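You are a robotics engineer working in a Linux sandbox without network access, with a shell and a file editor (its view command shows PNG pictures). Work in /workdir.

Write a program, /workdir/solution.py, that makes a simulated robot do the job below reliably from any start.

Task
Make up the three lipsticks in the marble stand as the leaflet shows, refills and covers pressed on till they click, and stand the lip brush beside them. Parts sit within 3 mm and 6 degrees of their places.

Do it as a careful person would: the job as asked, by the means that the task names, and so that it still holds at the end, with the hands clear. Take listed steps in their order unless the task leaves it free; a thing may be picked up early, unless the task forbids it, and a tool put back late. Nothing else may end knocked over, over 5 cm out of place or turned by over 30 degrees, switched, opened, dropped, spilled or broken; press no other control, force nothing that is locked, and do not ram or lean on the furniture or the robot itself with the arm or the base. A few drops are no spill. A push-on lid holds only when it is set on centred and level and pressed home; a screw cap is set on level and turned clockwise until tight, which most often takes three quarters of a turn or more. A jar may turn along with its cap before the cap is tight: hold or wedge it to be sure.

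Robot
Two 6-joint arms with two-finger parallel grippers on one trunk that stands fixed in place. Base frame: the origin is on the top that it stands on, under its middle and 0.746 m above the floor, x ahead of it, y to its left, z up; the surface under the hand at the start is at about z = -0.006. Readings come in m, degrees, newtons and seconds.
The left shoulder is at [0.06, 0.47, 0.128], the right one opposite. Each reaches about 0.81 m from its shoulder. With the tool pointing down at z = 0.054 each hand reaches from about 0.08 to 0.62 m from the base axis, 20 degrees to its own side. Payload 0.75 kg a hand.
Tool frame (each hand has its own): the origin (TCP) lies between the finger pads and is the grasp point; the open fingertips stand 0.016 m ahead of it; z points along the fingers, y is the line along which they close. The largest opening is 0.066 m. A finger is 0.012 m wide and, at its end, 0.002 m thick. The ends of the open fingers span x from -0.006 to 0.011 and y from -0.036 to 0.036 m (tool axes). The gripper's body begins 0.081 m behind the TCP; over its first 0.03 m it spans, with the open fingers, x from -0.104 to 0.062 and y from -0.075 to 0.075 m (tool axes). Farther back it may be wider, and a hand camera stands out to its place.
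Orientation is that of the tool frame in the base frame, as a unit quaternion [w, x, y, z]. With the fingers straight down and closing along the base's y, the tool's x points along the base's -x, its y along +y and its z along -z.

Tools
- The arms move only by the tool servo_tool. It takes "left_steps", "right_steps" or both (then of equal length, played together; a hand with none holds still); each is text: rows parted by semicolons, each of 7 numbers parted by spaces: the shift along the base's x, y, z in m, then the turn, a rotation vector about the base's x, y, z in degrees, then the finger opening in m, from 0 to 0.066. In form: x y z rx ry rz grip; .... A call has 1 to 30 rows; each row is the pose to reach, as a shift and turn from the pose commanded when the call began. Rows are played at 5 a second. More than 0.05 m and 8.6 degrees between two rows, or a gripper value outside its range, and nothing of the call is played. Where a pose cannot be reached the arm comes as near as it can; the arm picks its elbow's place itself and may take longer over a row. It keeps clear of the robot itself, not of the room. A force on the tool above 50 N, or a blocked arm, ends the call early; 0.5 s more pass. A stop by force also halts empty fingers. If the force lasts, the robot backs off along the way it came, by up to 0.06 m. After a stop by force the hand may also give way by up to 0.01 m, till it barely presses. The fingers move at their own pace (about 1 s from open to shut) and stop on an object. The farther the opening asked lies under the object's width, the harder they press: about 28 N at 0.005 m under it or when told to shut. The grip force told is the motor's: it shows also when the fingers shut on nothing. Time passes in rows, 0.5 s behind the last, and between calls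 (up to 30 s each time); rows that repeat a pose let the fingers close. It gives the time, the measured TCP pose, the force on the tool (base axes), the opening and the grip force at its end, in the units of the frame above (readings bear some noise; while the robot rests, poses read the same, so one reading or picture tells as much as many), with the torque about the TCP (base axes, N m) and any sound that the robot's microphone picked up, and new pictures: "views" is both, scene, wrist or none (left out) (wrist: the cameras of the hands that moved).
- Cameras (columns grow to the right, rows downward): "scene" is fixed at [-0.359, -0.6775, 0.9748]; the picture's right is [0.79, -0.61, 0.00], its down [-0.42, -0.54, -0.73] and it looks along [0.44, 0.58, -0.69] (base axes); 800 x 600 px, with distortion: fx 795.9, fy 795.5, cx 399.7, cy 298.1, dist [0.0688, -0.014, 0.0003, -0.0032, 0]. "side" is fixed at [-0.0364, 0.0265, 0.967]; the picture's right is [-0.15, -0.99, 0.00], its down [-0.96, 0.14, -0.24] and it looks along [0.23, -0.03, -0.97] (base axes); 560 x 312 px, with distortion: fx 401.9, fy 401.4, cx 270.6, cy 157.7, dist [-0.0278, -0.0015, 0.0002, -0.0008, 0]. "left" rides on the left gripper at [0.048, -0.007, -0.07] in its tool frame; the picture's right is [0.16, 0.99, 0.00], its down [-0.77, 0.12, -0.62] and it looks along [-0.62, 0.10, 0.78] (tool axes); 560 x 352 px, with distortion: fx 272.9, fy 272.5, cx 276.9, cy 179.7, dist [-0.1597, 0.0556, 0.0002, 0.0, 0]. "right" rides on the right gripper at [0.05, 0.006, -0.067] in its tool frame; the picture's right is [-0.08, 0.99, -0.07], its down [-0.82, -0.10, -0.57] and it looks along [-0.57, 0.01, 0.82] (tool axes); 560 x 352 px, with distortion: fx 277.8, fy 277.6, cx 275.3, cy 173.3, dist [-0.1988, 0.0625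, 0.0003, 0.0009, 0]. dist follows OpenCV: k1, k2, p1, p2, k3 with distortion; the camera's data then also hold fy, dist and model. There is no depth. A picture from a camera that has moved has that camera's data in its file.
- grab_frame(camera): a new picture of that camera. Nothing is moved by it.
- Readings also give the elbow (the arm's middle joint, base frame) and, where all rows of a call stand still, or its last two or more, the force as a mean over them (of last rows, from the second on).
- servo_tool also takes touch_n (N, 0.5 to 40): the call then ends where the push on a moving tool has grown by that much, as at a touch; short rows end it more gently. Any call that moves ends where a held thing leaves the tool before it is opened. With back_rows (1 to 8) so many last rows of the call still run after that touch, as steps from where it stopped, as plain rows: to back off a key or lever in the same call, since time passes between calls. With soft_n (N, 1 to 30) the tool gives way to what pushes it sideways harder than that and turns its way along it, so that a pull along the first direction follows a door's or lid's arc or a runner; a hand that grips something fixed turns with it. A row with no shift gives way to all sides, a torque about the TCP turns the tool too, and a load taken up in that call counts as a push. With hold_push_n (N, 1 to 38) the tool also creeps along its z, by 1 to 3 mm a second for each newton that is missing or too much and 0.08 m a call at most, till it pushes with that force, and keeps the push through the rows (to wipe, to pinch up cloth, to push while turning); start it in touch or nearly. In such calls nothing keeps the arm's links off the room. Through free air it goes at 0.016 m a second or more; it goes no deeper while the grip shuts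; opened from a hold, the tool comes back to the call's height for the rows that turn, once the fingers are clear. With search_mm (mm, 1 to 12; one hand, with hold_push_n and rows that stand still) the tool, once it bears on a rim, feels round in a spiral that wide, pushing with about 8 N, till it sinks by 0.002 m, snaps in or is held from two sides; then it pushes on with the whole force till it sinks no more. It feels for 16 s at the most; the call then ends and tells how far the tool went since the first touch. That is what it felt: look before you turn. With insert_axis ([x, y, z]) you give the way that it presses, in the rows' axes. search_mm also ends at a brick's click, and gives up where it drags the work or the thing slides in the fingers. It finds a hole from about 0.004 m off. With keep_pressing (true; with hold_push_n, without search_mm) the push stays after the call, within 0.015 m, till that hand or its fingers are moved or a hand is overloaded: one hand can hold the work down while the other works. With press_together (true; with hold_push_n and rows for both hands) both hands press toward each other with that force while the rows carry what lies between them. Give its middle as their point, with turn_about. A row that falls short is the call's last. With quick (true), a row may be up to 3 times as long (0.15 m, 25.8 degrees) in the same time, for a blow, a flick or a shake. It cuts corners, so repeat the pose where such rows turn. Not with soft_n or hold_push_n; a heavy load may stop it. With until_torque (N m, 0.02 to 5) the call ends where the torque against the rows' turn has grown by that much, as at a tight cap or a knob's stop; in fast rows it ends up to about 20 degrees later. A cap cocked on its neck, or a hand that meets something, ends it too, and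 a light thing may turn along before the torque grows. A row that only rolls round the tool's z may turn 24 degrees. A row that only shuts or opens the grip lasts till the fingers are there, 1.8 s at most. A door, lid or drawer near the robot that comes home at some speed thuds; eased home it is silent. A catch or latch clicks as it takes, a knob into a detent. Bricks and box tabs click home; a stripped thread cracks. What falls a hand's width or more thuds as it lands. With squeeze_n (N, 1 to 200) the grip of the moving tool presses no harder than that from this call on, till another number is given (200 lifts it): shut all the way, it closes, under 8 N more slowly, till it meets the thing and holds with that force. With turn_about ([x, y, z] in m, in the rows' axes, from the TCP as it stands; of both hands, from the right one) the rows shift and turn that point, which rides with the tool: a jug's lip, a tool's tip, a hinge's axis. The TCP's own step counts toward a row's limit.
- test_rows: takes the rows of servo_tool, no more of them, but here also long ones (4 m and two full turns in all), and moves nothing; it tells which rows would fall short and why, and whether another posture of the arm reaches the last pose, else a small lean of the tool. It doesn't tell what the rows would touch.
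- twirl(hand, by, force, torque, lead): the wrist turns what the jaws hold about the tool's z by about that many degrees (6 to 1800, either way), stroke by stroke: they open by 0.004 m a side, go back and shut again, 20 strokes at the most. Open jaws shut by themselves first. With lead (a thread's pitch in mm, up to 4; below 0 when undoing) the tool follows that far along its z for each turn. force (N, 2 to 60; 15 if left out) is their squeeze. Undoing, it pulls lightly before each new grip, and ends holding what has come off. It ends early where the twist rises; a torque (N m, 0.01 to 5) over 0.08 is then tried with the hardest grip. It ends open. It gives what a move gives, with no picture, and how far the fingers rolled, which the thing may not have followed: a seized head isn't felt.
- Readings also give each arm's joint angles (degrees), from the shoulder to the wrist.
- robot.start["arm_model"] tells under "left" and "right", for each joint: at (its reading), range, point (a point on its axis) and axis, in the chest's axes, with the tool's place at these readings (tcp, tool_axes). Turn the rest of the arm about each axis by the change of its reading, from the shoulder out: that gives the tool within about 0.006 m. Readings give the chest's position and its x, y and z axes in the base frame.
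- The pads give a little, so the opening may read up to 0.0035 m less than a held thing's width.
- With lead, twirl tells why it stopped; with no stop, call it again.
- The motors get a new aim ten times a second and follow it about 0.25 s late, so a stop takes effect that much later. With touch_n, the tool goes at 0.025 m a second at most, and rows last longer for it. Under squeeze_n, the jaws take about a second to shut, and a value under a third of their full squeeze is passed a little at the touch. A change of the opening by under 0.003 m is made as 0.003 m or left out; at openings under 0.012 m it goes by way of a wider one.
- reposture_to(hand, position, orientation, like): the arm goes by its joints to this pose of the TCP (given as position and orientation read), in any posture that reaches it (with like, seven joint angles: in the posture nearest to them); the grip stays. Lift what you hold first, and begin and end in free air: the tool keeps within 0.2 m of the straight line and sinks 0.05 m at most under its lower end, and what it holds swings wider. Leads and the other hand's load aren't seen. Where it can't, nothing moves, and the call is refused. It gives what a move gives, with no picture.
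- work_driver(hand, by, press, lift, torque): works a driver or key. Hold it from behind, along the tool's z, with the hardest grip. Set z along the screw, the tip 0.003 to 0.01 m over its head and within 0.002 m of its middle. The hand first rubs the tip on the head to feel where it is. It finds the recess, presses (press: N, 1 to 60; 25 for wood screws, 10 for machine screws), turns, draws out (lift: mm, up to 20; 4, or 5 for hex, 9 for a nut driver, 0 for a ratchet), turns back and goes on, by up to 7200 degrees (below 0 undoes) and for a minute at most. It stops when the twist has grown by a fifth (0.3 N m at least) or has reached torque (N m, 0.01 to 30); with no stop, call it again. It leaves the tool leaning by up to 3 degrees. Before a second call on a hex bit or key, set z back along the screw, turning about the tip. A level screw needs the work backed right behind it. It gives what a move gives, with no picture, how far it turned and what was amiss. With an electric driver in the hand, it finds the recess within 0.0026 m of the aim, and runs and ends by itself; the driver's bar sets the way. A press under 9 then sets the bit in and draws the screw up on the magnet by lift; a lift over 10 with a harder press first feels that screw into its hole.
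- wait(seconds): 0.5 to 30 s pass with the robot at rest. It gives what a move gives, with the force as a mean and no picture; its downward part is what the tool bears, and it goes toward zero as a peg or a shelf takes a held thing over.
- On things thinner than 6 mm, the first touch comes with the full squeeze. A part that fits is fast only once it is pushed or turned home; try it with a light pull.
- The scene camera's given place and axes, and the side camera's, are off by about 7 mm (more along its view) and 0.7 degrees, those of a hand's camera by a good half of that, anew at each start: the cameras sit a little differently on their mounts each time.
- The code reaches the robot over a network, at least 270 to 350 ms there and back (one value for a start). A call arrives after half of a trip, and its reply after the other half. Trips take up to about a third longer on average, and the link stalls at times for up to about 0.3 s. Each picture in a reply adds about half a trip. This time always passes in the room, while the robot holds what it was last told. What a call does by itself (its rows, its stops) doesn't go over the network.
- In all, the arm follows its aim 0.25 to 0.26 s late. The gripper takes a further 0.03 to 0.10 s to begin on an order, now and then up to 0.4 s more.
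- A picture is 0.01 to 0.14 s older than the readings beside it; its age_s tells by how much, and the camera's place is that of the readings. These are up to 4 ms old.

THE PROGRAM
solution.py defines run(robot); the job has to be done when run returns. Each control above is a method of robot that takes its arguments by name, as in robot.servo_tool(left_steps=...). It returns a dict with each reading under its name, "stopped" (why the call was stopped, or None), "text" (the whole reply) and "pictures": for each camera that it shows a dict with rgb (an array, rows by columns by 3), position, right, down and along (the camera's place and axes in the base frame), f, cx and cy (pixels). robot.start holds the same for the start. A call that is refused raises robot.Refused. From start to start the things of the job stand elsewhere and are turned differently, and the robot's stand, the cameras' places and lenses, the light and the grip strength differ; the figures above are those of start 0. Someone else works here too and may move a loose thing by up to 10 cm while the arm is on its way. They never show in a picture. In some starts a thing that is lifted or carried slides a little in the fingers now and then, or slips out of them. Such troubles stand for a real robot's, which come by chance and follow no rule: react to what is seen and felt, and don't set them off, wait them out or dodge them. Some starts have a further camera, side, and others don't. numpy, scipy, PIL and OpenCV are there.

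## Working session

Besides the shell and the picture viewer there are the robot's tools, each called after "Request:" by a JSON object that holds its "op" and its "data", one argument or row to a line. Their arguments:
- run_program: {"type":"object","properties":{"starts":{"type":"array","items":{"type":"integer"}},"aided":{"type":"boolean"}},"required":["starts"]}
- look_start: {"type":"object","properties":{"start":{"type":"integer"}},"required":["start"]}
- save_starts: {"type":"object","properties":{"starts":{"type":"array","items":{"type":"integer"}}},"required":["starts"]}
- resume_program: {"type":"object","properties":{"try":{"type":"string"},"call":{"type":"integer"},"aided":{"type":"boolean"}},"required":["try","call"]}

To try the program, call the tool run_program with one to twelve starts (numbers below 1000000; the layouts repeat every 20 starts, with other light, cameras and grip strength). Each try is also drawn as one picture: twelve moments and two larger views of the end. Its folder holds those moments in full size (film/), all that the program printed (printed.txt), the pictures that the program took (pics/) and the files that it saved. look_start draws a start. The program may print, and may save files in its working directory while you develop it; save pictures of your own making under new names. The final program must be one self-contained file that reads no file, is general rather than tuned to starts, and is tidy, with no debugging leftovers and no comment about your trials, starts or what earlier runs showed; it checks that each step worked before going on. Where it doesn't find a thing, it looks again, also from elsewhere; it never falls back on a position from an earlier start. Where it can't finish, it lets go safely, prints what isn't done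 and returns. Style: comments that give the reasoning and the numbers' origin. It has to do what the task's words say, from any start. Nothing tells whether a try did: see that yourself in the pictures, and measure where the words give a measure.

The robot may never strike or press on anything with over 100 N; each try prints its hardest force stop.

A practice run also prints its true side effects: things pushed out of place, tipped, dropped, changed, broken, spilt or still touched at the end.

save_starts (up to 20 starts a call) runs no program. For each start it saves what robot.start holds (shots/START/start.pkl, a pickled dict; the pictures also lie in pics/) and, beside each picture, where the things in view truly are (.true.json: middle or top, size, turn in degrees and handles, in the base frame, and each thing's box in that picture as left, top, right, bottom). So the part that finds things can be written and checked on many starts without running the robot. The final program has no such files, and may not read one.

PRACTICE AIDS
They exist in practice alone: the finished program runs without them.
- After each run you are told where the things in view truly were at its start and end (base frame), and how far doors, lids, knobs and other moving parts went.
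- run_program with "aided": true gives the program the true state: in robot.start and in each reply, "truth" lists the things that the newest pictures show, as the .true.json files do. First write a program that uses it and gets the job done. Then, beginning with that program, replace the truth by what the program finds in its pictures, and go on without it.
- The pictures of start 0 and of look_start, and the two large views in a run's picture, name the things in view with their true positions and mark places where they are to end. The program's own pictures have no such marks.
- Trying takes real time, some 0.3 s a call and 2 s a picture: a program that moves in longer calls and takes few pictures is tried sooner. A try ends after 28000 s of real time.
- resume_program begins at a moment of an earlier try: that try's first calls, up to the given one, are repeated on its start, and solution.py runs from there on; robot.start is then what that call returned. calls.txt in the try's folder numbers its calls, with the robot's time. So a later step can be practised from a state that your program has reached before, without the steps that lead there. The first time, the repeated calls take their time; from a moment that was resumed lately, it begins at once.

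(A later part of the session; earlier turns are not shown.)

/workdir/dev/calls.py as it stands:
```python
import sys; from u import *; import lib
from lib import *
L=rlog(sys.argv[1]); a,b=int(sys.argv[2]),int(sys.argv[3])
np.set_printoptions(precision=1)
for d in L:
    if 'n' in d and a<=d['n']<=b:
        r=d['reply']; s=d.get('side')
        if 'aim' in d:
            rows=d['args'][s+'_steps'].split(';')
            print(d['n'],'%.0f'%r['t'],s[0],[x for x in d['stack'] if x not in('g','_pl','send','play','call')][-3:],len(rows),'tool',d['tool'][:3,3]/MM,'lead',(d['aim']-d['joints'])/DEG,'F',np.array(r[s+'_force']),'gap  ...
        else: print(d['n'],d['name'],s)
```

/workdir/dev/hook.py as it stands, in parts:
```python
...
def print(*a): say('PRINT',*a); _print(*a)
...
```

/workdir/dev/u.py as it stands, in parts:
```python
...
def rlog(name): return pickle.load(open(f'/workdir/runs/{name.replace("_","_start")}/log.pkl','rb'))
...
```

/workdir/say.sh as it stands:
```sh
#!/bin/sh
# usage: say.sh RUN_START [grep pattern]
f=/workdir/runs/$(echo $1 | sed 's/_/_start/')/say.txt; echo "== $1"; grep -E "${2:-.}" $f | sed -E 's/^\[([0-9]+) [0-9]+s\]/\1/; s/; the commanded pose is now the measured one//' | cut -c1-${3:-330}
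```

Request:
{"op": "run_program", "data": {
  "starts": [0,1,2,4,6,7,8,9,12,14,17,18],
  "aided": true
}}

```text
start 0: the program ran to its end; ended at 1795 s after 874 calls; force stops 1, the hardest at 55 N; side effects: none; picture: runs/012_start0/film.png
truly, at the start (base frame, m): marble lipstick stand middle [0.157, -0.012, 0.009], turned 0.0 degrees; lipstick case middle [0.15, 0.177, 0.019], turned 163.0 degrees; lipstick case middle [0.349, 0.148, 0.019], turned 79.0 degrees; lipstick case middle [0.249, 0.149, 0.019], turned 122.0 degrees; lip brush middle [0.302, -0.077, 0.052], turned -180.0 degrees; lipstick refill middle [0.36, -0.011, 0.001], turned -104.0 degrees; lipstick cover middle [0.18, -0.123, 0.009], turned 92.0 degrees; lipstick refill middle [0.307, -0.032, 0.026], turned 13.0 degrees; lipstick cover middle [0.134, -0.177, 0.012], turned 124.0 degrees; lipstick refill middle [0.318, 0.057, 0.026], turned 50.0 degrees; lipstick cover middle [0.265, -0.153, 0.012], turned 96.0 degrees; lipstick leaflet middle [0.515, 0.045, 0.126], turned -93.0 degrees; refill rack middle [0.31, -0.01, 0.004], turned -97.0 degrees; case board middle [0.246, 0.17, -0.003], turned -94.0 degrees; cover board middle [0.214, -0.185, -0.003], turned -88.0 degrees
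truly, at the end (base frame, m): marble lipstick stand middle [0.157, -0.009, 0.009], turned 1.0 degrees; lipstick case middle [0.096, -0.009, 0.028], turned 91.0 degrees; lipstick case middle [0.139, -0.009, 0.028], turned -90.0 degrees; lipstick case middle [0.182, -0.009, 0.028], turned 90.0 degrees; lip brush middle [0.222, -0.009, 0.056], turned -132.0 degrees; lipstick refill middle [0.096, -0.009, 0.058], turned 43.0 degrees; lipstick cover middle [0.096, -0.009, 0.066], turned 0.0 degrees; lipstick refill middle [0.139, -0.009, 0.058], turned 63.0 degrees; lipstick cover middle [0.139, -0.009, 0.065], turned -1.0 degrees; lipstick refill middle [0.182, -0.009, 0.058], turned 102.0 degrees; lipstick cover middle [0.182, -0.009, 0.065], turned 0.0 degrees; cover board middle [0.214, -0.185, -0.003], turned -88.0 degrees; case board middle [0.246, 0.17, -0.003], turned -94.0 degrees
Trying again: the navy cover does not go in.
real 1716s

start 1: the program ran to its end; ended at 2413 s after 1029 calls; force stops 0; side effects: none; picture: runs/012_start1/film.png
truly, at the start (base frame, m): marble lipstick stand middle [0.17, 0.019, 0.01], turned 39.0 degrees; lipstick case middle [0.377, 0.161, 0.015], turned -166.0 degrees; lipstick case middle [0.304, 0.221, 0.021], turned 35.0 degrees; lipstick case middle [0.169, 0.131, 0.015], turned -89.0 degrees; lip brush middle [0.331, -0.052, 0.056], turned 57.0 degrees; lipstick refill middle [0.388, 0.048, 0.002], turned -104.0 degrees; lipstick cover middle [0.231, -0.151, 0.013], turned -102.0 degrees; lipstick refill middle [0.382, -0.05, 0.002], turned 70.0 degrees; lipstick cover middle [0.168, -0.176, 0.013], turned 47.0 degrees; lipstick refill middle [0.307, 0.056, 0.002], turned 91.0 degrees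; lipstick cover middle [0.301, -0.181, 0.013], turned -5.0 degrees; refill rack middle [0.339, 0.018, 0.005], turned -97.0 degrees; lipstick leaflet middle [0.529, 0.004, 0.127], turned -94.0 degrees; case board middle [0.245, 0.191, -0.003], turned -91.0 degrees; cover board middle [0.227, -0.158, -0.003], turned -85.0 degrees
truly, at the end (base frame, m): marble lipstick stand middle [0.171, 0.021, 0.01], turned 39.0 degrees; lipstick case middle [0.121, -0.019, 0.03], turned -53.0 degrees; lipstick case middle [0.156, 0.009, 0.03], turned -52.0 degrees; lipstick case middle [0.191, 0.037, 0.03], turned -51.0 degrees; lip brush middle [0.224, 0.063, 0.06], turned 150.0 degrees; lipstick refill middle [0.121, -0.019, 0.063], turned 81.0 degrees; lipstick cover middle [0.121, -0.019, 0.07], turned -54.0 degrees; lipstick refill middle [0.156, 0.009, 0.063], turned -161.0 degrees; lipstick cover middle [0.156, 0.009, 0.07], turned -53.0 degrees; lipstick refill middle [0.191, 0.037, 0.063], turned 70.0 degrees; lipstick cover middle [0.191, 0.037, 0.07], turned -52.0 degrees; case board middle [0.242, 0.194, -0.003], turned -91.0 degrees; cover board middle [0.227, -0.158, -0.003], turned -85.0 degrees
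Trying again: the pink refill is no longer where it was.
Trying again: the fingers missed the purple refill.
Trying again: the white cover can't be made out in the fingers.
Trying again: the white cover can't be made out in the fingers.
real 2065s

start 2: the program ran to its end; ended at 65 s after 24 calls; force stops 0; side effects: none; picture: runs/012_start2/film.png
truly, at the start (base frame, m): marble lipstick stand middle [0.253, -0.047, 0.009], turned 137.0 degrees; lipstick case middle [0.359, 0.084, 0.017], turned -154.0 degrees; lipstick case middle [0.432, 0.127, 0.02], turned -130.0 degrees; lipstick case middle [0.306, 0.09, 0.014], turned -115.0 degrees; lip brush middle [0.418, -0.134, 0.053], turned 35.0 degrees; lipstick refill middle [0.37, -0.034, 0.002], turned 84.0 degrees; lipstick cover middle [0.254, -0.214, 0.013], turned 93.0 degrees; lipstick refill middle [0.442, 0.0, 0.026], turned -132.0 degrees; lipstick cover middle [0.191, -0.186, 0.012], turned 174.0 degrees; lipstick refill middle [0.434, -0.045, 0.026], turned -77.0 degrees; lipstick cover middle [0.396, -0.214, 0.013], turned -14.0 degrees; case board middle [0.325, 0.146, -0.003], turned -96.0 degrees; refill rack middle [0.43, -0.067, 0.004], turned -100.0 degrees; cover board middle [0.302, -0.22, -0.003], turned -96.0 degrees; lipstick leaflet middle [0.593, -0.014, 0.127], turned -94.0 degrees
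truly, at the end (base frame, m): marble lipstick stand middle [0.253, -0.047, 0.009], turned 137.0 degrees; lipstick case middle [0.359, 0.084, 0.017], turned -154.0 degrees; lipstick case middle [0.432, 0.127, 0.02], turned -130.0 degrees; lipstick case middle [0.306, 0.09, 0.014], turned -115.0 degrees; lip brush middle [0.418, -0.134, 0.053], turned 35.0 degrees; lipstick refill middle [0.37, -0.034, 0.002], turned 84.0 degrees; lipstick cover middle [0.254, -0.214, 0.013], turned 93.0 degrees; lipstick refill middle [0.442, 0.0, 0.026], turned -132.0 degrees; lipstick cover middle [0.191, -0.186, 0.012], turned 174.0 degrees; lipstick refill middle [0.434, -0.045, 0.026], turned -77.0 degrees; lipstick cover middle [0.396, -0.214, 0.013], turned -14.0 degrees; cover board middle [0.302, -0.22, -0.003], turned -96.0 degrees
Giving up: the right arm did not arrive.
Not done: 3 case(s) not in place.
Not done: 3 refill(s) not in place.
Not done: 3 cover(s) not in place.
Not done: 1 brush(s) not in place.
real 39s

start 4: the program ran to its end; ended at 1905 s after 851 calls; force stops 0; side effects: none; picture: runs/012_start4/film.png
truly, at the start (base frame, m): marble lipstick stand middle [0.152, 0.039, 0.01], turned 52.0 degrees; lipstick case middle [0.184, 0.247, 0.021], turned -60.0 degrees; lipstick case middle [0.205, 0.164, 0.015], turned 151.0 degrees; lipstick case middle [0.116, 0.246, 0.021], turned -11.0 degrees; lip brush middle [0.317, 0.003, 0.051], turned 8.0 degrees; lipstick refill middle [0.323, 0.045, 0.026], turned 88.0 degrees; lipstick cover middle [0.283, -0.077, 0.007], turned -92.0 degrees; lipstick refill middle [0.264, 0.121, 0.003], turned -91.0 degrees; lipstick cover middle [0.161, -0.091, 0.013], turned -114.0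 degrees; lipstick refill middle [0.271, 0.049, 0.003], turned 100.0 degrees; lipstick cover middle [0.252, -0.143, 0.013], turned -108.0 degrees; refill rack middle [0.326, 0.066, 0.006], turned -98.0 degrees; lipstick leaflet middle [0.492, 0.049, 0.129], turned -88.0 degrees; case board middle [0.207, 0.228, -0.001], turned -84.0 degrees; cover board middle [0.23, -0.137, -0.001], turned -129.0 degrees
truly, at the end (base frame, m): marble lipstick stand middle [0.15, 0.043, 0.01], turned 54.0 degrees; lipstick case middle [0.116, -0.004, 0.028], turned -126.0 degrees; lipstick case middle [0.14, 0.028, 0.028], turned -36.0 degrees; lipstick case middle [0.163, 0.062, 0.028], turned 144.0 degrees; lip brush middle [0.185, 0.092, 0.055], turned 41.0 degrees; lipstick refill middle [0.116, -0.004, 0.057], turned 80.0 degrees; lipstick cover middle [0.116, -0.004, 0.064], turned -38.0 degrees; lipstick refill middle [0.14, 0.028, 0.057], turned 38.0 degrees; lipstick cover middle [0.14, 0.028, 0.064], turned 55.0 degrees; lipstick refill middle [0.163, 0.062, 0.057], turned 69.0 degrees; lipstick cover middle [0.163, 0.062, 0.064], turned 54.0 degrees; case board middle [0.208, 0.227, -0.001], turned -84.0 degrees
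Trying again: the navy cover is not home.
real 1663s

start 6: the program ran to its end; ended at 1569 s after 733 calls; force stops 2, the hardest at 60 N; side effects: none; picture: runs/012_start6/film.png
truly, at the start (base frame, m): marble lipstick stand middle [0.156, 0.039, 0.011], turned -93.0 degrees; lipstick case middle [0.324, 0.184, 0.021], turned 111.0 degrees; lipstick case middle [0.273, 0.229, 0.021], turned 87.0 degrees; lipstick case middle [0.228, 0.239, 0.021], turned -93.0 degrees; lip brush middle [0.332, -0.033, 0.053], turned -150.0 degrees; lipstick refill middle [0.273, 0.018, 0.004], turned -81.0 degrees; lipstick cover middle [0.278, -0.104, 0.008], turned 142.0 degrees; lipstick refill middle [0.335, 0.01, 0.027], turned 170.0 degrees; lipstick cover middle [0.094, -0.123, 0.012], turned 157.0 degrees; lipstick refill middle [0.339, 0.095, 0.027], turned 130.0 degrees; lipstick cover middle [0.189, -0.188, 0.014], turned -61.0 degrees; lipstick leaflet middle [0.511, -0.023, 0.129], turned -94.0 degrees; cover board middle [0.211, -0.165, 0.0], turned -113.0 degrees; refill rack middle [0.336, 0.031, 0.006], turned -93.0 degrees; case board middle [0.219, 0.208, 0.0], turned -92.0 degrees
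truly, at the end (base frame, m): marble lipstick stand middle [0.157, 0.039, 0.011], turned -92.0 degrees; lipstick case middle [0.16, 0.097, 0.029], turned -92.0 degrees; lipstick case middle [0.158, 0.056, 0.029], turned -2.0 degrees; lipstick case middle [0.157, 0.016, 0.029], turned -3.0 degrees; lip brush middle [0.155, -0.022, 0.056], turned -78.0 degrees; lipstick refill middle [0.16, 0.097, 0.058], turned 168.0 degrees; lipstick cover middle [0.16, 0.097, 0.065], turned -92.0 degrees; lipstick refill middle [0.158, 0.056, 0.058], turned 176.0 degrees; lipstick cover middle [0.158, 0.056, 0.065], turned -92.0 degrees; lipstick refill middle [0.157, 0.016, 0.058], turned 133.0 degrees; lipstick cover middle [0.157, 0.016, 0.065], turned -92.0 degrees; case board middle [0.219, 0.208, 0.0], turned -92.0 degrees; cover board middle [0.212, -0.164, 0.0], turned -113.0 degrees
real 1425s

start 7: the program ran to its end; ended at 2304 s after 999 calls; force stops 0; side effects: none; picture: runs/012_start7/film.png
truly, at the start (base frame, m): marble lipstick stand middle [0.224, 0.116, 0.012], turned 32.0 degrees; lipstick case middle [0.2, 0.287, 0.023], turned -93.0 degrees; lipstick case middle [0.241, 0.231, 0.023], turned 142.0 degrees; lipstick case middle [0.161, 0.254, 0.017], turned 119.0 degrees; lip brush middle [0.363, 0.046, 0.056], turned -38.0 degrees; lipstick refill middle [0.412, 0.138, 0.005], turned -78.0 degrees; lipstick cover middle [0.416, -0.072, 0.015], turned 8.0 degrees; lipstick refill middle [0.426, 0.06, 0.005], turned 99.0 degrees; lipstick cover middle [0.221, -0.052, 0.015], turned 118.0 degrees; lipstick refill middle [0.372, 0.221, 0.005], turned -12.0 degrees; lipstick cover middle [0.302, -0.09, 0.015], turned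 39.0 degrees; refill rack middle [0.37, 0.113, 0.007], turned -96.0 degrees; lipstick leaflet middle [0.569, 0.173, 0.13], turned -84.0 degrees; cover board middle [0.315, -0.068, 0.0], turned -82.0 degrees; case board middle [0.275, 0.278, 0.0], turned -70.0 degrees
truly, at the end (base frame, m): marble lipstick stand middle [0.23, 0.109, 0.012], turned 33.0 degrees; lipstick case middle [0.179, 0.075, 0.031], turned -57.0 degrees; lipstick case middle [0.251, 0.121, 0.031], turned -57.0 degrees; lipstick case middle [0.215, 0.099, 0.031], turned -147.0 degrees; lip brush middle [0.363, 0.046, 0.056], turned -38.0 degrees; lipstick refill middle [0.215, 0.099, 0.062], turned 21.0 degrees; lipstick cover middle [0.416, -0.072, 0.015], turned 8.0 degrees; lipstick refill middle [0.179, 0.075, 0.062], turned 28.0 degrees; lipstick cover middle [0.221, -0.052, 0.015], turned 118.0 degrees; lipstick refill middle [0.251, 0.121, 0.062], turned 48.0 degrees; lipstick cover middle [0.302, -0.09, 0.015], turned 39.0 degrees; case board middle [0.276, 0.277, 0.0], turned -70.0 degrees
Trying again: the red refill is not home.
Trying again: the left arm did not arrive.
Trying again: the pink refill is not home.
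Trying again: the red refill is not home.
Trying again: the purple refill is not home.
Trying again: the pink refill is not home.
Trying again: the red refill is not home.
Giving up: 7 attempts at the refills were not enough.
Not done: 3 refill(s) not in place.
Not done: 3 cover(s) not in place.
Not done: 1 brush(s) not in place.
real 1854s

start 8: the program ran to its end; ended at 1520 s after 709 calls; force stops 0; side effects: none; picture: runs/012_start8/film.png
truly, at the start (base frame, m): marble lipstick stand middle [0.136, -0.014, 0.006], turned -99.0 degrees; lipstick case middle [0.325, 0.175, 0.016], turned 28.0 degrees; lipstick case middle [0.288, 0.16, 0.016], turned 30.0 degrees; lipstick case middle [0.221, 0.177, 0.016], turned 75.0 degrees; lip brush middle [0.258, -0.103, 0.049], turned 9.0 degrees; lipstick refill middle [0.316, -0.097, -0.002], turned -115.0 degrees; lipstick cover middle [0.155, -0.147, 0.006], turned 84.0 degrees; lipstick refill middle [0.267, -0.014, 0.022], turned -40.0 degrees; lipstick cover middle [0.067, -0.181, 0.008], turned 160.0 degrees; lipstick refill middle [0.272, 0.031, 0.022], turned 137.0 degrees; lipstick cover middle [0.27, -0.216, 0.008], turned -3.0 degrees; lipstick leaflet middle [0.459, -0.062, 0.123], turned -97.0 degrees; refill rack middle [0.265, -0.036, 0.0], turned -96.0 degrees; case board middle [0.236, 0.141, -0.007], turned -91.0 degrees; cover board middle [0.166, -0.198, -0.007], turned -96.0 degrees
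truly, at the end (base frame, m): marble lipstick stand middle [0.136, -0.013, 0.006], turned -99.0 degrees; lipstick case middle [0.145, 0.048, 0.024], turned 81.0 degrees; lipstick case middle [0.139, 0.006, 0.024], turned -99.0 degrees; lipstick case middle [0.132, -0.037, 0.024], turned 81.0 degrees; lip brush middle [0.127, -0.076, 0.053], turned 73.0 degrees; lipstick refill middle [0.145, 0.048, 0.055], turned -59.0 degrees; lipstick cover middle [0.145, 0.048, 0.062], turned -10.0 degrees; lipstick refill middle [0.139, 0.006, 0.055], turned 32.0 degrees; lipstick cover middle [0.139, 0.006, 0.062], turned -10.0 degrees; lipstick refill middle [0.132, -0.037, 0.055], turned -164.0 degrees; lipstick cover middle [0.132, -0.037, 0.062], turned -11.0 degrees; cover board middle [0.166, -0.198, -0.007], turned -96.0 degrees
real 1355s

start 9: the program ran to its end; ended at 1421 s after 671 calls; force stops 0; side effects: none; picture: runs/012_start9/film.png
truly, at the start (base frame, m): marble lipstick stand middle [0.169, -0.032, 0.013], turned -53.0 degrees; lipstick case middle [0.197, 0.193, 0.024], turned -66.0 degrees; lipstick case middle [0.321, 0.15, 0.024], turned 75.0 degrees; lipstick case middle [0.185, 0.098, 0.018], turned -141.0 degrees; lip brush middle [0.301, -0.133, 0.056], turned 96.0 degrees; lipstick refill middle [0.333, -0.003, 0.03], turned 93.0 degrees; lipstick cover middle [0.28, -0.246, 0.016], turned -118.0 degrees; lipstick refill middle [0.312, -0.09, 0.03], turned -179.0 degrees; lipstick cover middle [0.121, -0.214, 0.016], turned -130.0 degrees; lipstick refill middle [0.322, -0.046, 0.03], turned 127.0 degrees; lipstick cover middle [0.178, -0.204, 0.016], turned 163.0 degrees; cover board middle [0.209, -0.219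, 0.001], turned -110.0 degrees; case board middle [0.231, 0.154, 0.001], turned -102.0 degrees; lipstick leaflet middle [0.484, -0.067, 0.131], turned -92.0 degrees
truly, at the end (base frame, m): marble lipstick stand middle [0.17, -0.033, 0.013], turned -54.0 degrees; lipstick case middle [0.133, 0.016, 0.032], turned 36.0 degrees; lipstick case middle [0.159, -0.018, 0.032], turned 126.0 degrees; lipstick case middle [0.184, -0.052, 0.032], turned -144.0 degrees; lip brush middle [0.207, -0.085, 0.06], turned -40.0 degrees; lipstick refill middle [0.133, 0.016, 0.062], turned -153.0 degrees; lipstick cover middle [0.133, 0.016, 0.069], turned -54.0 degrees; lipstick refill middle [0.159, -0.018, 0.062], turned -9.0 degrees; lipstick cover middle [0.159, -0.018, 0.069], turned -55.0 degrees; lipstick refill middle [0.184, -0.052, 0.062], turned -10.0 degrees; lipstick cover middle [0.184, -0.052, 0.069], turned -55.0 degrees; cover board middle [0.209, -0.218, 0.001], turned -110.0 degrees; case board middle [0.231, 0.154, 0.001], turned -102.0 degrees
real 1301s

start 12: the program ran to its end; ended at 1660 s after 762 calls; force stops 0; side effects: none; picture: runs/012_start12/film.png
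truly, at the start (base frame, m): marble lipstick stand middle [0.169, -0.016, 0.009], turned 114.0 degrees; lipstick case middle [0.162, 0.175, 0.019], turned 144.0 degrees; lipstick case middle [0.195, 0.228, 0.013], turned 69.0 degrees; lipstick case middle [0.367, 0.234, 0.005], turned 166.0 degrees; lip brush middle [0.306, -0.083, 0.054], turned -112.0 degrees; lipstick refill middle [0.317, 0.01, 0.026], turned -144.0 degrees; lipstick cover middle [0.185, -0.192, 0.011], turned 50.0 degrees; lipstick refill middle [0.361, -0.02, 0.001], turned 156.0 degrees; lipstick cover middle [0.132, -0.151, 0.011], turned 109.0 degrees; lipstick refill middle [0.32, 0.095, 0.001], turned -98.0 degrees; lipstick cover middle [0.308, -0.227, 0.011], turned 10.0 degrees; refill rack middle [0.314, -0.013, 0.003], turned -97.0 degrees; lipstick leaflet middle [0.506, -0.09, 0.125], turned -97.0 degrees; case board middle [0.264, 0.166, -0.005], turned -94.0 degrees; cover board middle [0.217, -0.213, -0.005], turned 74.0 degrees
truly, at the end (base frame, m): marble lipstick stand middle [0.169, -0.014, 0.009], turned 114.0 degrees; lipstick case middle [0.195, -0.072, 0.028], turned 24.0 degrees; lipstick case middle [0.177, -0.031, 0.028], turned 23.0 degrees; lipstick case middle [0.159, 0.01, 0.028], turned -68.0 degrees; lip brush middle [0.142, 0.048, 0.058], turned -54.0 degrees; lipstick refill middle [0.195, -0.072, 0.06], turned 160.0 degrees; lipstick cover middle [0.195, -0.072, 0.067], turned -156.0 degrees; lipstick refill middle [0.177, -0.031, 0.06], turned 74.0 degrees; lipstick cover middle [0.177, -0.031, 0.067], turned -68.0 degrees; lipstick refill middle [0.159, 0.01, 0.06], turned -10.0 degrees; lipstick cover middle [0.159, 0.01, 0.067], turned -70.0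 degrees; cover board middle [0.217, -0.213, -0.005], turned 74.0 degrees; case board middle [0.264, 0.166, -0.005], turned -94.0 degrees
real 1441s

start 14: the program ran to its end; ended at 1552 s after 725 calls; force stops 0; side effects: none; picture: runs/012_start14/film.png
truly, at the start (base frame, m): marble lipstick stand middle [0.178, -0.051, 0.01], turned -42.0 degrees; lipstick case middle [0.171, 0.095, 0.015], turned 99.0 degrees; lipstick case middle [0.322, 0.146, 0.02], turned 161.0 degrees; lipstick case middle [0.251, 0.211, 0.017], turned 67.0 degrees; lip brush middle [0.336, -0.104, 0.054], turned -48.0 degrees; lipstick refill middle [0.386, 0.045, 0.002], turned -92.0 degrees; lipstick cover middle [0.189, -0.206, 0.013], turned 100.0 degrees; lipstick refill middle [0.336, -0.058, 0.027], turned 132.0 degrees; lipstick cover middle [0.121, -0.143, 0.01], turned 132.0 degrees; lipstick refill middle [0.301, -0.004, 0.002], turned -94.0 degrees; lipstick cover middle [0.319, -0.23, 0.013], turned -50.0 degrees; refill rack middle [0.337, -0.035, 0.005], turned -91.0 degrees; case board middle [0.269, 0.15, -0.003], turned -93.0 degrees; lipstick leaflet middle [0.525, -0.016, 0.127], turned -97.0 degrees; cover board middle [0.242, -0.205, -0.003], turned -100.0 degrees
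truly, at the end (base frame, m): marble lipstick stand middle [0.184, -0.044, 0.01], turned -43.0 degrees; lipstick case middle [0.139, -0.001, 0.029], turned -134.0 degrees; lipstick case middle [0.171, -0.031, 0.029], turned -133.0 degrees; lipstick case middle [0.203, -0.061, 0.029], turned -43.0 degrees; lip brush middle [0.232, -0.089, 0.058], turned -81.0 degrees; lipstick refill middle [0.139, -0.001, 0.061], turned 47.0 degrees; lipstick cover middle [0.139, -0.001, 0.068], turned -45.0 degrees; lipstick refill middle [0.171, -0.031, 0.061], turned 123.0 degrees; lipstick cover middle [0.171, -0.031, 0.068], turned -44.0 degrees; lipstick refill middle [0.203, -0.061, 0.061], turned -1.0 degrees; lipstick cover middle [0.203, -0.061, 0.068], turned -44.0 degrees; cover board middle [0.242, -0.205, -0.003], turned -100.0 degrees
real 1378s

start 17: the program ran to its end; ended at 1692 s after 799 calls; force stops 1, the hardest at 52 N; side effects: none; picture: runs/012_start17/film.png
truly, at the start (base frame, m): marble lipstick stand middle [0.157, -0.038, 0.007], turned 23.0 degrees; lipstick case middle [0.269, 0.198, 0.012], turned 153.0 degrees; lipstick case middle [0.367, 0.182, 0.012], turned -159.0 degrees; lipstick case middle [0.234, 0.126, 0.018], turned -118.0 degrees; lip brush middle [0.32, -0.104, 0.053], turned 91.0 degrees; lipstick refill middle [0.376, -0.02, -0.001], turned 77.0 degrees; lipstick cover middle [0.31, -0.191, 0.01], turned -38.0 degrees; lipstick refill middle [0.29, 0.032, -0.001], turned 70.0 degrees; lipstick cover middle [0.152, -0.186, 0.01], turned -82.0 degrees; lipstick refill middle [0.286, -0.037, -0.001], turned 80.0 degrees; lipstick cover middle [0.205, -0.194, 0.01], turned 90.0 degrees; refill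 rack middle [0.328, -0.033, 0.002], turned -96.0 degrees; lipstick leaflet middle [0.506, -0.059, 0.124], turned -98.0 degrees; case board middle [0.282, 0.133, -0.006], turned -98.0 degrees; cover board middle [0.206, -0.189, -0.006], turned -104.0 degrees
truly, at the end (base frame, m): marble lipstick stand middle [0.157, -0.038, 0.007], turned 23.0 degrees; lipstick case middle [0.098, -0.063, 0.027], turned 23.0 degrees; lipstick case middle [0.139, -0.046, 0.027], turned 113.0 degrees; lipstick case middle [0.181, -0.027, 0.027], turned 112.0 degrees; lip brush middle [0.219, -0.012, 0.058], turned 91.0 degrees; lipstick cover middle [0.098, -0.063, 0.067], turned -69.0 degrees; lipstick refill middle [0.139, -0.046, 0.06], turned 24.0 degrees; lipstick cover middle [0.139, -0.046, 0.067], turned 24.0 degrees; lipstick refill middle [0.181, -0.027, 0.06], turned -173.0 degrees; lipstick cover middle [0.181, -0.027, 0.067], turned -68.0 degrees; cover board middle [0.206, -0.189, -0.006], turned -104.0 degrees
real 1506s

start 18: the program ran to its end; ended at 1728 s after 778 calls; force stops 1, the hardest at 62 N; side effects: none; picture: runs/012_start18/film.png
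truly, at the start (base frame, m): marble lipstick stand middle [0.194, 0.038, 0.014], turned -24.0 degrees; lipstick case middle [0.398, 0.233, 0.011], turned 175.0 degrees; lipstick case middle [0.168, 0.233, 0.018], turned -29.0 degrees; lipstick case middle [0.336, 0.188, 0.024], turned 12.0 degrees; lip brush middle [0.364, -0.057, 0.055], turned -156.0 degrees; lipstick refill middle [0.312, 0.017, 0.006], turned -113.0 degrees; lipstick cover middle [0.266, -0.168, 0.016], turned -15.0 degrees; lipstick refill middle [0.367, -0.013, 0.03], turned -150.0 degrees; lipstick cover middle [0.213, -0.135, 0.016], turned 77.0 degrees; lipstick refill middle [0.353, 0.12, 0.006], turned 180.0 degrees; lipstick cover middle [0.368, -0.166, 0.015], turned -2.0 degrees; refill rack middle [0.369, 0.008, 0.009], turned -94.0 degrees; case board middle [0.276, 0.199, 0.002], turned -73.0 degrees; lipstick leaflet middle [0.537, -0.023, 0.131], turned -92.0 degrees; cover board middle [0.26, -0.144, 0.002], turned -92.0 degrees
truly, at the end (base frame, m): marble lipstick stand middle [0.193, 0.038, 0.014], turned -24.0 degrees; lipstick case middle [0.139, 0.062, 0.032], turned -116.0 degrees; lipstick case middle [0.177, 0.046, 0.032], turned -115.0 degrees; lipstick case middle [0.215, 0.029, 0.032], turned 155.0 degrees; lip brush middle [0.251, 0.014, 0.059], turned 175.0 degrees; lipstick refill middle [0.139, 0.062, 0.063], turned 134.0 degrees; lipstick cover middle [0.139, 0.062, 0.068], turned -26.0 degrees; lipstick refill middle [0.177, 0.046, 0.061], turned -137.0 degrees; lipstick cover middle [0.177, 0.046, 0.068], turned -25.0 degrees; lipstick refill middle [0.215, 0.029, 0.061], turned 22.0 degrees; lipstick cover middle [0.215, 0.029, 0.068], turned -26.0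 degrees; case board middle [0.276, 0.199, 0.002], turned -73.0 degrees
real 1517s
```

```bash
cd /workdir && for s in 0 1 4 6 7 8 9 12 14 17 18; do echo "== $s"; ./say.sh 012_$s 'sliptest|STOPPED' 220; done; cd dev; python calls.py 012_2 20 24
```

```text
== 0
== 012_0
342 STOPPED stopped in row 2 (left hand): the force on the tool passed its limit at 55 N (the readings are from after the stop) ['g', 'press', '_pl', 'send']
343  sliptest [-0.0 -1.0 1.1]F-1 P[0.3 -2.2 -0.8]F26 P[0.3 -3.0 -1.2]F35 P[0.5 -3.5 -1.3]F43 P[0.7 -3.6 -0.7]F4 P[0.6 -3.9 0.5]F-1
653  sliptest [-1.9 1.0 9.2]F18 P[3.4 -5.9 -25.1]F15 P[3.8 -5.5 -26.0]F16
== 1
== 012_1
563  sliptest [1.6 1.5 0.9]F-0 P[0.6 1.7 0.1]F25 P[0.1 1.2 -0.5]F27 P[0.3 0.4 -2.4]F28 P[0.1 0.4 -2.5]F34 P[0.8 0.6 -2.1]F1
747  sliptest [0.3 1.7 0.2]F1 P[-0.3 2.8 -0.2]F24 P[-0.6 2.9 -0.9]F26 P[-0.1 2.2 -2.8]F30 P[0.5 -0.8 -10.0]F27 P[0.9 -0.4 -9.6]F0
== 4
== 012_4
327  sliptest [-0.2 -0.3 0.7]F5 P[-0.1 -0.2 0.5]F21 P[-0.1 0.0 0.4]F24 P[0.5 1.4 -3.2]F26 P[0.7 1.2 -3.4]F33 P[0.7 1.3 -3.2]F2
556  sliptest [0.0 1.4 -0.1]F-1 P[-0.1 1.7 -0.6]F27 P[-0.1 2.1 -0.6]F33 P[-0.1 3.0 -1.1]F35 P[0.0 2.7 -2.9]F37 P[0.0 2.4 -2.6]F2
== 6
== 012_6
315 STOPPED stopped in row 1 (left hand): the force on the tool passed its limit at 55 N (the readings are from after the stop) ['g', 'press', '_pl', 'send']
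316 STOPPED stopped in row 7 (left hand): the force on the tool passed its limit at 60 N (the readings are from after the stop) ['g', 'press', '_pl', 'send']
317  sliptest [0.7 0.1 -0.7]F0 P[0.4 -1.5 -1.3]F33 P[0.7 -2.3 -1.4]F41 P[1.3 -3.2 -0.8]F3 P[1.3 -3.6 -0.9]F3 P[1.3 -3.6 -0.6]F-0
479  sliptest [0.1 -0.9 0.9]F0 P[-0.2 -3.1 0.6]F21 P[-0.4 -3.9 0.3]F31 P[-0.5 -4.4 0.1]F37 P[-0.6 -5.0 0.0]F45 P[-1.0 -5.0 0.6]F1
== 7
== 012_7
== 8
== 012_8
355  sliptest [-0.0 0.6 1.2]F2 P[-0.0 0.8 0.8]F23 P[-0.1 1.0 0.7]F28 P[-0.5 1.8 0.1]F37 P[-0.7 1.9 -0.3]F39 P[-0.8 1.5 0.6]F-1
531  sliptest [-0.2 1.2 0.2]F3 P[-0.1 1.2 -0.2]F24 P[-0.1 1.2 -0.3]F25 P[-0.3 2.3 -0.7]F37 P[-0.4 2.3 -0.8]F36 P[-0.3 1.9 0.0]F3
== 9
== 012_9
324  sliptest [-0.0 -0.4 0.4]F1 P[-0.0 -0.2 -0.2]F22 P[-0.2 -0.7 -3.0]F24 P[-0.1 -0.9 -4.9]F27 P[-0.1 -1.0 -4.7]F3
514  sliptest [-0.4 -1.5 -0.1]F2 P[-0.3 -1.6 -0.4]F20 P[-0.3 -1.5 -0.5]F25 P[-0.3 -1.6 -0.5]F30 P[-0.3 -2.3 -2.0]F32 P[-0.4 -2.7 -1.6]F1
== 12
== 012_12
354  sliptest [0.0 -0.4 2.5]F-1 P[0.4 -0.2 1.3]F19 P[0.3 -0.4 1.2]F25 P[0.3 -0.4 1.0]F34 P[0.1 -0.6 0.9]F35 P[-0.3 -0.7 1.1]F2
585  sliptest [-0.8 0.7 0.3]F0 P[0.1 1.4 -0.2]F27 P[0.5 2.2 -0.4]F34 P[0.6 2.3 -0.5]F41 P[1.0 2.6 -0.7]F48 P[0.9 2.5 -0.2]F0
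== 14
== 012_14
404  sliptest [0.8 -1.0 0.3]F-0 P[0.8 -3.1 -0.4]F25 P[0.4 -3.7 -0.5]F32 P[0.4 -4.3 -0.6]F40 P[0.5 -5.2 -0.5]F46 P[1.1 -5.1 0.2]F0
584  sliptest [1.6 2.8 0.1]F1 P[2.5 4.7 -0.5]F26 P[3.1 6.0 -0.7]F35 P[4.4 8.7 -0.4]F42 P[4.9 9.6 -0.8]F49 P[5.2 9.5 0.1]F-0
== 17
== 012_17
369 STOPPED stopped in row 1 (right hand): the force on the tool passed its limit at 52 N (the readings are from after the stop) ['g', 'press', '_pl', 'send']
370  sliptest [0.1 1.2 1.2]F4 P[0.2 1.7 0.9]F29 P[0.8 2.3 0.8]F38 P[2.1 2.5 -2.5]F41 P[2.1 2.6 -2.3]F5 P[2.1 2.7 -2.2]F0
612  sliptest [0.0 0.5 0.4]F-0 P[0.1 0.4 0.0]F25 P[0.5 0.8 -0.1]F34 P[0.6 1.1 -0.3]F38 P[0.8 1.0 -1.2]F41 P[0.2 0.5 -0.7]F1
== 18
== 012_18
370 STOPPED stopped in row 2 (left hand): the force on the tool passed its limit at 62 N (the readings are from after the stop) ['g', 'press', '_pl', 'send']
371  sliptest [0.3 -1.2 0.4]F1 P[0.3 -1.9 0.2]F30 P[0.3 -1.8 -1.0]F37 P[0.2 -1.9 -1.4]F45 P[0.2 -1.7 -0.9]F2 P[-0.1 -2.1 0.1]F-1
593  sliptest [0.5 -0.1 -0.0]F2 P[0.3 0.3 -0.4]F20 P[0.3 0.9 -0.5]F26 P[0.2 1.6 -1.3]F32 P[0.1 0.8 -6.6]F32 P[-0.0 0.6 -6.2]F1
20 52 l ['run', 'back_off', 'set_fingers'] 2 tool [299.8 469.2 307.5] lead [-0.  -0.8 -0.3  0.  -0.5  0. ] F [ 0.2  0.2 -2. ] gap 66.0   
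21 53 l ['back_off', 'rise', 'follow'] 2 tool [297.9 469.2 318.1] lead [ 0.  -0.3 -0.5 -0.  -0.2 -0. ] F [-1.2 -0.4 -1.9] gap 66.0   
22 58 r ['park', 'travel', 'follow'] 20 tool [ 422.8 -261.9  289.9] lead [-0.2 -1.4 -0.8 -0.4  0.8  0.3] F [5.5 3.1 2.7] gap 66.0   
23 63 r ['park', 'travel', 'follow'] 20 tool [ 317.9 -454.   308. ] lead [-0.6 -0.3 -0.9  0.2  1.  -0.3] F [2.7 0.3 3.2] gap 66.0   
24 65 r ['park', 'travel', 'follow'] 4 tool [ 301.5 -466.8  303.4] lead [-0.9 -0.4 -0.8  0.2  0.5 -0.3] F [3.5 0.5 2.8] gap 66.0   
```

```bash
cd /workdir && ./say.sh 012_7 'PLAN.*refill|sink.*P|SOUND|PRINT|DONE|gap' 260 | sed -n 7,60p
```

```text
246  DONE True true [24.1 -0.1 2.9] y0 t0 stand [0.6 0.1 -0.3]
271 PLAN red refill direct right c6.3 lean 40 50 w15
287  gap 13.8 of 15.3
314  sink False [0.6 -0.3 1.0]F2 P[0.5 -0.8 0.4]F9 P[0.6 -0.8 0.3]F15 P[0.6 -0.8 0.3]F21 P[0.6 -0.9 0.3]F26 P[0.6 -1.1 0.3]F30 P[0.7 -1.1 0.3]F38
320  DONE True true [-60.2 -0.4 33.2] y-4 t0 stand [0.0 0.3 0.5]
320 PRINT Trying again: the red refill is not home.
357 PRINT Trying again: the left arm did not arrive.
426 PLAN pink refill MOVE left c4.8 lean 10 -10 w11
438  gap 10.9 of 11.2
456 PLAN pink refill direct left c4.6 lean 50 40 w15
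466  gap 13.4 of 15.3
490  sink False [0.5 -0.1 0.1]F2 P[0.5 -0.5 -0.0]F12 P[0.8 -1.4 -0.4]F21 P[0.9 -1.6 -0.5]F28 P[1.1 -1.9 -0.5]F34 P[2.0 -3.1 -0.5]F41 P[2.7 -4.3 -1.1]F46
496  DONE True true [-18.1 -1.0 33.2] y-9 t0 stand [2.6 -3.5 0.5]
496 PRINT Trying again: the pink refill is not home.
569 PLAN red refill direct left c1.3 lean 0 -0 w15
578  gap 14.1 of 15.3
603  sink False [1.4 -0.2 0.9]F3 P[1.6 -0.7 0.7]F12 P[1.7 -0.4 0.7]F15 P[1.8 -0.3 0.6]F19 P[1.8 -0.3 0.5]F29 P[1.9 -0.2 0.5]F30 P[1.5 0.1 0.3]F38
609  DONE True true [-58.8 0.9 33.2] y-1 t0 stand [-0.1 0.4 -0.5]
609 PRINT Trying again: the red refill is not home.
681 PLAN purple refill MOVE left c5.6 lean 24 2 w15
689  gap 13.4 of 15.3
705 PLAN purple refill direct left c4.6 lean 50 40 w15
716  gap 13.4 of 15.3
744  sink False [1.2 -0.8 0.2]F5 P[1.2 -1.0 0.1]F14 P[1.3 -1.1 -0.0]F21 P[1.6 -1.4 0.0]F26 P[3.0 -3.3 -0.3]F37 P[3.6 -4.4 -0.2]F45 P[4.4 -5.3 -0.5]F49
750  DONE True true [24.1 -0.5 33.2] y15 t0 stand [3.5 -4.9 0.6]
750 PRINT Trying again: the purple refill is not home.
823 PLAN pink refill direct left c1.3 lean 0 -0 w15
835  gap 13.8 of 15.3
862  sink False [0.1 0.1 0.6]F5 P[0.3 -0.1 0.4]F14 P[0.4 -0.1 0.4]F18 P[0.6 -0.4 0.2]F24 P[0.7 -0.4 0.2]F26 P[0.6 -0.5 0.1]F36 P[0.7 -0.5 0.1]F38
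868  DONE True true [-17.6 -0.2 33.2] y-12 t0 stand [-0.0 0.3 -0.4]
868 PRINT Trying again: the pink refill is not home.
941 PLAN red refill direct left c1.3 lean 0 -0 w15
951  gap 13.8 of 15.3
977  sink False [0.4 -1.2 1.6]F9 P[0.5 -1.2 1.5]F12 P[0.5 -1.0 1.4]F18 P[0.6 -0.9 1.4]F22 P[0.6 -0.8 1.3]F27 P[0.7 -0.7 1.3]F31 P[0.2 -0.6 1.4]F38
983  DONE True true [-59.9 -0.7 33.2] y-5 t0 stand [-0.4 0.2 -0.1]
983 PRINT Trying again: the red refill is not home.
993 PRINT Giving up: 7 attempts at the refills were not enough.
999 PRINT Not done: 3 refill(s) not in place.
999 PRINT Not done: 3 cover(s) not in place.
999 PRINT Not done: 1 brush(s) not in place.
```

```bash
cd /workdir && ./say.sh 012_7 'sink|SOUND|gauge' 260 | sed -n 10,17p; for s in 0 1 4 6 8 9 12 14 17 18; do echo "== $s" $(./say.sh 012_$s 'SOUND' 60 | tail -n +2 | sed 's/SOUND heard//' | tr '\n' ' '); done; cd dev; python - <<'E'
from u import *
L=rlog('012_7')
for d in L:
    if 'reply' in d and 303<=d['n']<=310: print(d['n'],d['stack'][-5:-2],[k for k in d['reply'] if not k.startswith(('left','right','chest'))], d['reply']['text'][:150].replace('\n','|'))
E
python calls.py 012_2 1 19
```

```text
240  sink True [0.8 0.0 18.8]F0 [-0.6 0.8 12.8]F1 [-0.3 -0.4 8.2]F2 [-1.1 0.1 2.6]F2 [0.2 -0.8 0.9]F7
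294  gauge 0.79 [0.7 0.0 1.8 0.6 0.1 0.0] rel [-57.8 -3.5 70.4] t0 true [-58.7 -3.6 69.4] y-4 t0
299  gauge 0.78 [0.3 -0.7 -0.1 -0.2 0.2 -0.0] rel [-60.3 0.0 56.1] t1 true [-61.0 0.1 55.7] y-4 t1
308  sink True [-0.9 -0.7 19.2]F0 [0.2 0.3 15.2]F1 [-0.2 -0.7 11.8]F1 [-0.5 -0.8 8.2]F1 [-0.1 -0.6 4.1]F2 [0.6 -0.3 1.0]F2
314  sink False [0.6 -0.3 1.0]F2 P[0.5 -0.8 0.4]F9 P[0.6 -0.8 0.3]F15 P[0.6 -0.8 0.3]F21 P[0.6 -0.9 0.3]F26 P[0.6 -1.1 0.3]F30 P[0.7 -1.1 0.3]F38
474  gauge 0.75 [-0.4 0.1 0.1 -0.3 0.2 0.0] rel [-16.3 0.5 71.3] t1 true [-17.6 -0.5 71.3] y-10 t1
477  gauge 0.71 [0.3 -0.2 -0.3 0.3 0.1 -0.0] rel [-17.4 -1.2 55.5] t0 true [-18.1 -1.3 54.7] y-9 t0
484  sink True [0.2 0.2 20.1]F-1 [0.1 -0.0 15.7]F3 [1.3 -0.1 11.2]F2 [-0.2 -0.2 6.2]F2 [0.5 -0.1 0.1]F2
== 0 337 snap 342 pop 384 snap 429 snap 641 snap 771 snap 812 snap
== 1 413 thud 557 snap 631 snap 671 snap 741 snap 905 snap 962 snap
== 4 321 snap 373 snap 451 snap 550 snap 633 snap 791 snap
== 6 311 snap 355 snap 396 snap 473 snap 569 snap 670 snap
== 8 349 snap 398 snap 445 snap 525 snap 578 snap 645 snap
== 9 319 snap 362 snap 399 snap 508 snap 561 snap 609 snap
== 12 348 snap 432 snap 500 snap 579 snap 635 snap 696 snap
== 14 398 snap 449 snap 514 snap 578 snap 625 snap 666 snap
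== 17 364 snap 423 snap 530 snap 606 snap 660 snap 729 snap
== 18 365 snap 370 pop 419 snap 483 snap 587 snap 639 snap 711 snap
303 ['g', 'creep', 'play'] ['stopped', 'text', 't', 'truth'] t: 711.8|left_position: [0.1526, 0.1651, 0.1224]|left_orientation: [0.26, 0.456, 0.811, -0.259]|left_force: [-0.2, -0.9, 2.3]|left_moment: [0.17, 0.02
304 ['g', 'creep', 'play'] ['stopped', 'text', 't', 'truth'] t: 713.5|left_position: [0.1526, 0.1651, 0.1224]|left_orientation: [0.26, 0.456, 0.811, -0.259]|left_force: [-0.6, 0.2, 1.4]|left_moment: [0.1, 0.02, 
305 ['g', 'creep', 'play'] ['stopped', 'text', 't', 'truth'] t: 715.1|left_position: [0.1526, 0.1651, 0.1224]|left_orientation: [0.26, 0.456, 0.811, -0.259]|left_force: [-0.2, 0.0, 1.8]|left_moment: [0.16, 0.08,
306 ['g', 'creep', 'play'] ['stopped', 'text', 't', 'truth'] t: 716.9|left_position: [0.1526, 0.1651, 0.1224]|left_orientation: [0.26, 0.456, 0.811, -0.259]|left_force: [0.3, -0.4, 2.8]|left_moment: [0.15, -0.01
307 ['g', 'creep', 'play'] ['stopped', 'text', 't', 'truth'] t: 718.6|left_position: [0.1526, 0.1651, 0.1224]|left_orientation: [0.26, 0.456, 0.811, -0.259]|left_force: [0.2, 0.0, 2.9]|left_moment: [0.15, 0.0, 0
308 ['g', 'creep', 'play'] ['stopped', 'text', 't', 'truth'] t: 720.2|left_position: [0.1526, 0.1651, 0.1224]|left_orientation: [0.26, 0.456, 0.811, -0.259]|left_force: [-0.1, 0.0, 2.7]|left_moment: [0.15, 0.01,
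309 ['press_home', 'g', 'press'] ['stopped', 'text', 't', 'truth'] t: 721.6|left_position: [0.1526, 0.1651, 0.1224]|left_orientation: [0.26, 0.456, 0.811, -0.259]|left_force: [-1.1, -0.8, 3.3]|left_moment: [0.13, -0.0
310 ['press_home', 'g', 'press'] ['stopped', 'text', 't', 'truth'] t: 722.9|left_position: [0.1526, 0.1651, 0.1224]|left_orientation: [0.26, 0.456, 0.811, -0.259]|left_force: [0.2, -0.3, 1.8]|left_moment: [0.14, 0.03,
1 5 l ['park', 'travel', 'follow'] 20 tool [315.  458.8 309.8] lead [-0.3 -0.9  0.3  0.1 -0.8 -0.4] F [2.6 0.5 1.7] gap 66.0   
2 6 l ['park', 'travel', 'follow'] 3 tool [300.6 469.  307.7] lead [ 0.1 -0.6  0.2  0.2 -0.5 -0.1] F [2.3 0.1 2.7] gap 66.0   
3 9 r ['park', 'travel', 'follow'] 11 tool [ 301.6 -470.7  306.2] lead [ 0.1 -0.8  0.1  0.1 -0.3  0.2] F [ 3.3 -0.3  1.1] gap 66.0   
4 14 r ['get_bearings', 'look', 'follow'] 20 tool [217.  -79.2 298.8] lead [ 0.   0.  -1.3  0.3  0.3  0.2] F [-1.9 -5.1 -3.4] gap 66.0   
5 15 r ['get_bearings', 'look', 'follow'] 1 tool [217.  -79.2 298.8] lead [ 0.   0.  -1.3  0.3  0.3  0.2] F [-3.  -3.7 -2.6] gap 66.0   
6 grab_frame right
7 21 r ['get_bearings', 'look', 'follow'] 20 tool [282.8   5.9 301.1] lead [ 0.3 -0.6 -0.8 -0.6 -0.   0.3] F [-2.  -6.2 -4.7] gap 66.0   
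8 23 r ['get_bearings', 'look', 'follow'] 8 tool [300.1  29.6 310.6] lead [ 0.1  0.5 -2.6 -0.4  1.1 -0.1] F [-1.4 -4.1 -2. ] gap 66.0   
9 grab_frame right
10 28 r ['get_bearings', 'look', 'follow'] 16 tool [ 312.2 -135.3  301.2] lead [ 0.1 -2.1  0.8 -0.2 -0.5 -0.1] F [3.6 3.2 1.7] gap 66.0   
11 grab_frame right
12 34 r ['park', 'travel', 'follow'] 18 tool [ 301.2 -468.8  304.6] lead [-0.4 -0.7 -0.3  0.2 -0.1 -0.4] F [ 1.9 -0.1  2.6] gap 66.0   
13 40 r ['prepare', 'calibrate_arms', 'follow'] 20 tool [ 411.5 -300.   300.4] lead [-0.1 -0.4 -0.5  0.7  0.1 -0.2] F [-4.1 -2.2 -3. ] gap 66.0   
14 44 r ['prepare', 'calibrate_arms', 'follow'] 20 tool [387.6 -80.9 200. ] lead [ 0.   1.2 -4.   0.5  2.   0.4] F [-4.9 -5.5 -3.5] gap 66.0   
15 46 r ['prepare', 'calibrate_arms', 'follow'] 4 tool [375.2 -62.4 187.6] lead [-0.1  1.9 -5.   0.7  2.4  0.9] F [-2.3 -1.8 -0.4] gap 66.0   
16 47 r ['back_off', 'relax', 'press'] 1 tool [376.1 -62.8 188. ] lead [-0.1 -1.1  0.2 -0.1 -0.3 -0.1] F [-4.6 -3.8 -1.8] gap 66.0   
17 48 r ['run', 'back_off', 'set_fingers'] 2 tool [376.4 -63.1 188. ] lead [-0.1 -1.1  0.2 -0.1 -0.3 -0.1] F [-5.2 -4.9 -2.2] gap 66.0   
18 50 r ['back_off', 'rise', 'follow'] 2 tool [377.5 -61.6 197.7] lead [-0.  -2.1  2.1 -0.3 -1.2 -0.4] F [-5.5 -5.  -2.4] gap 66.0   
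19 51 l ['back_off', 'relax', 'press'] 1 tool [299.8 469.2 307.5] lead [-0.  -0.8 -0.3  0.  -0.5  0. ] F [-0.7 -0.8 -1.9] gap 66.0   
```

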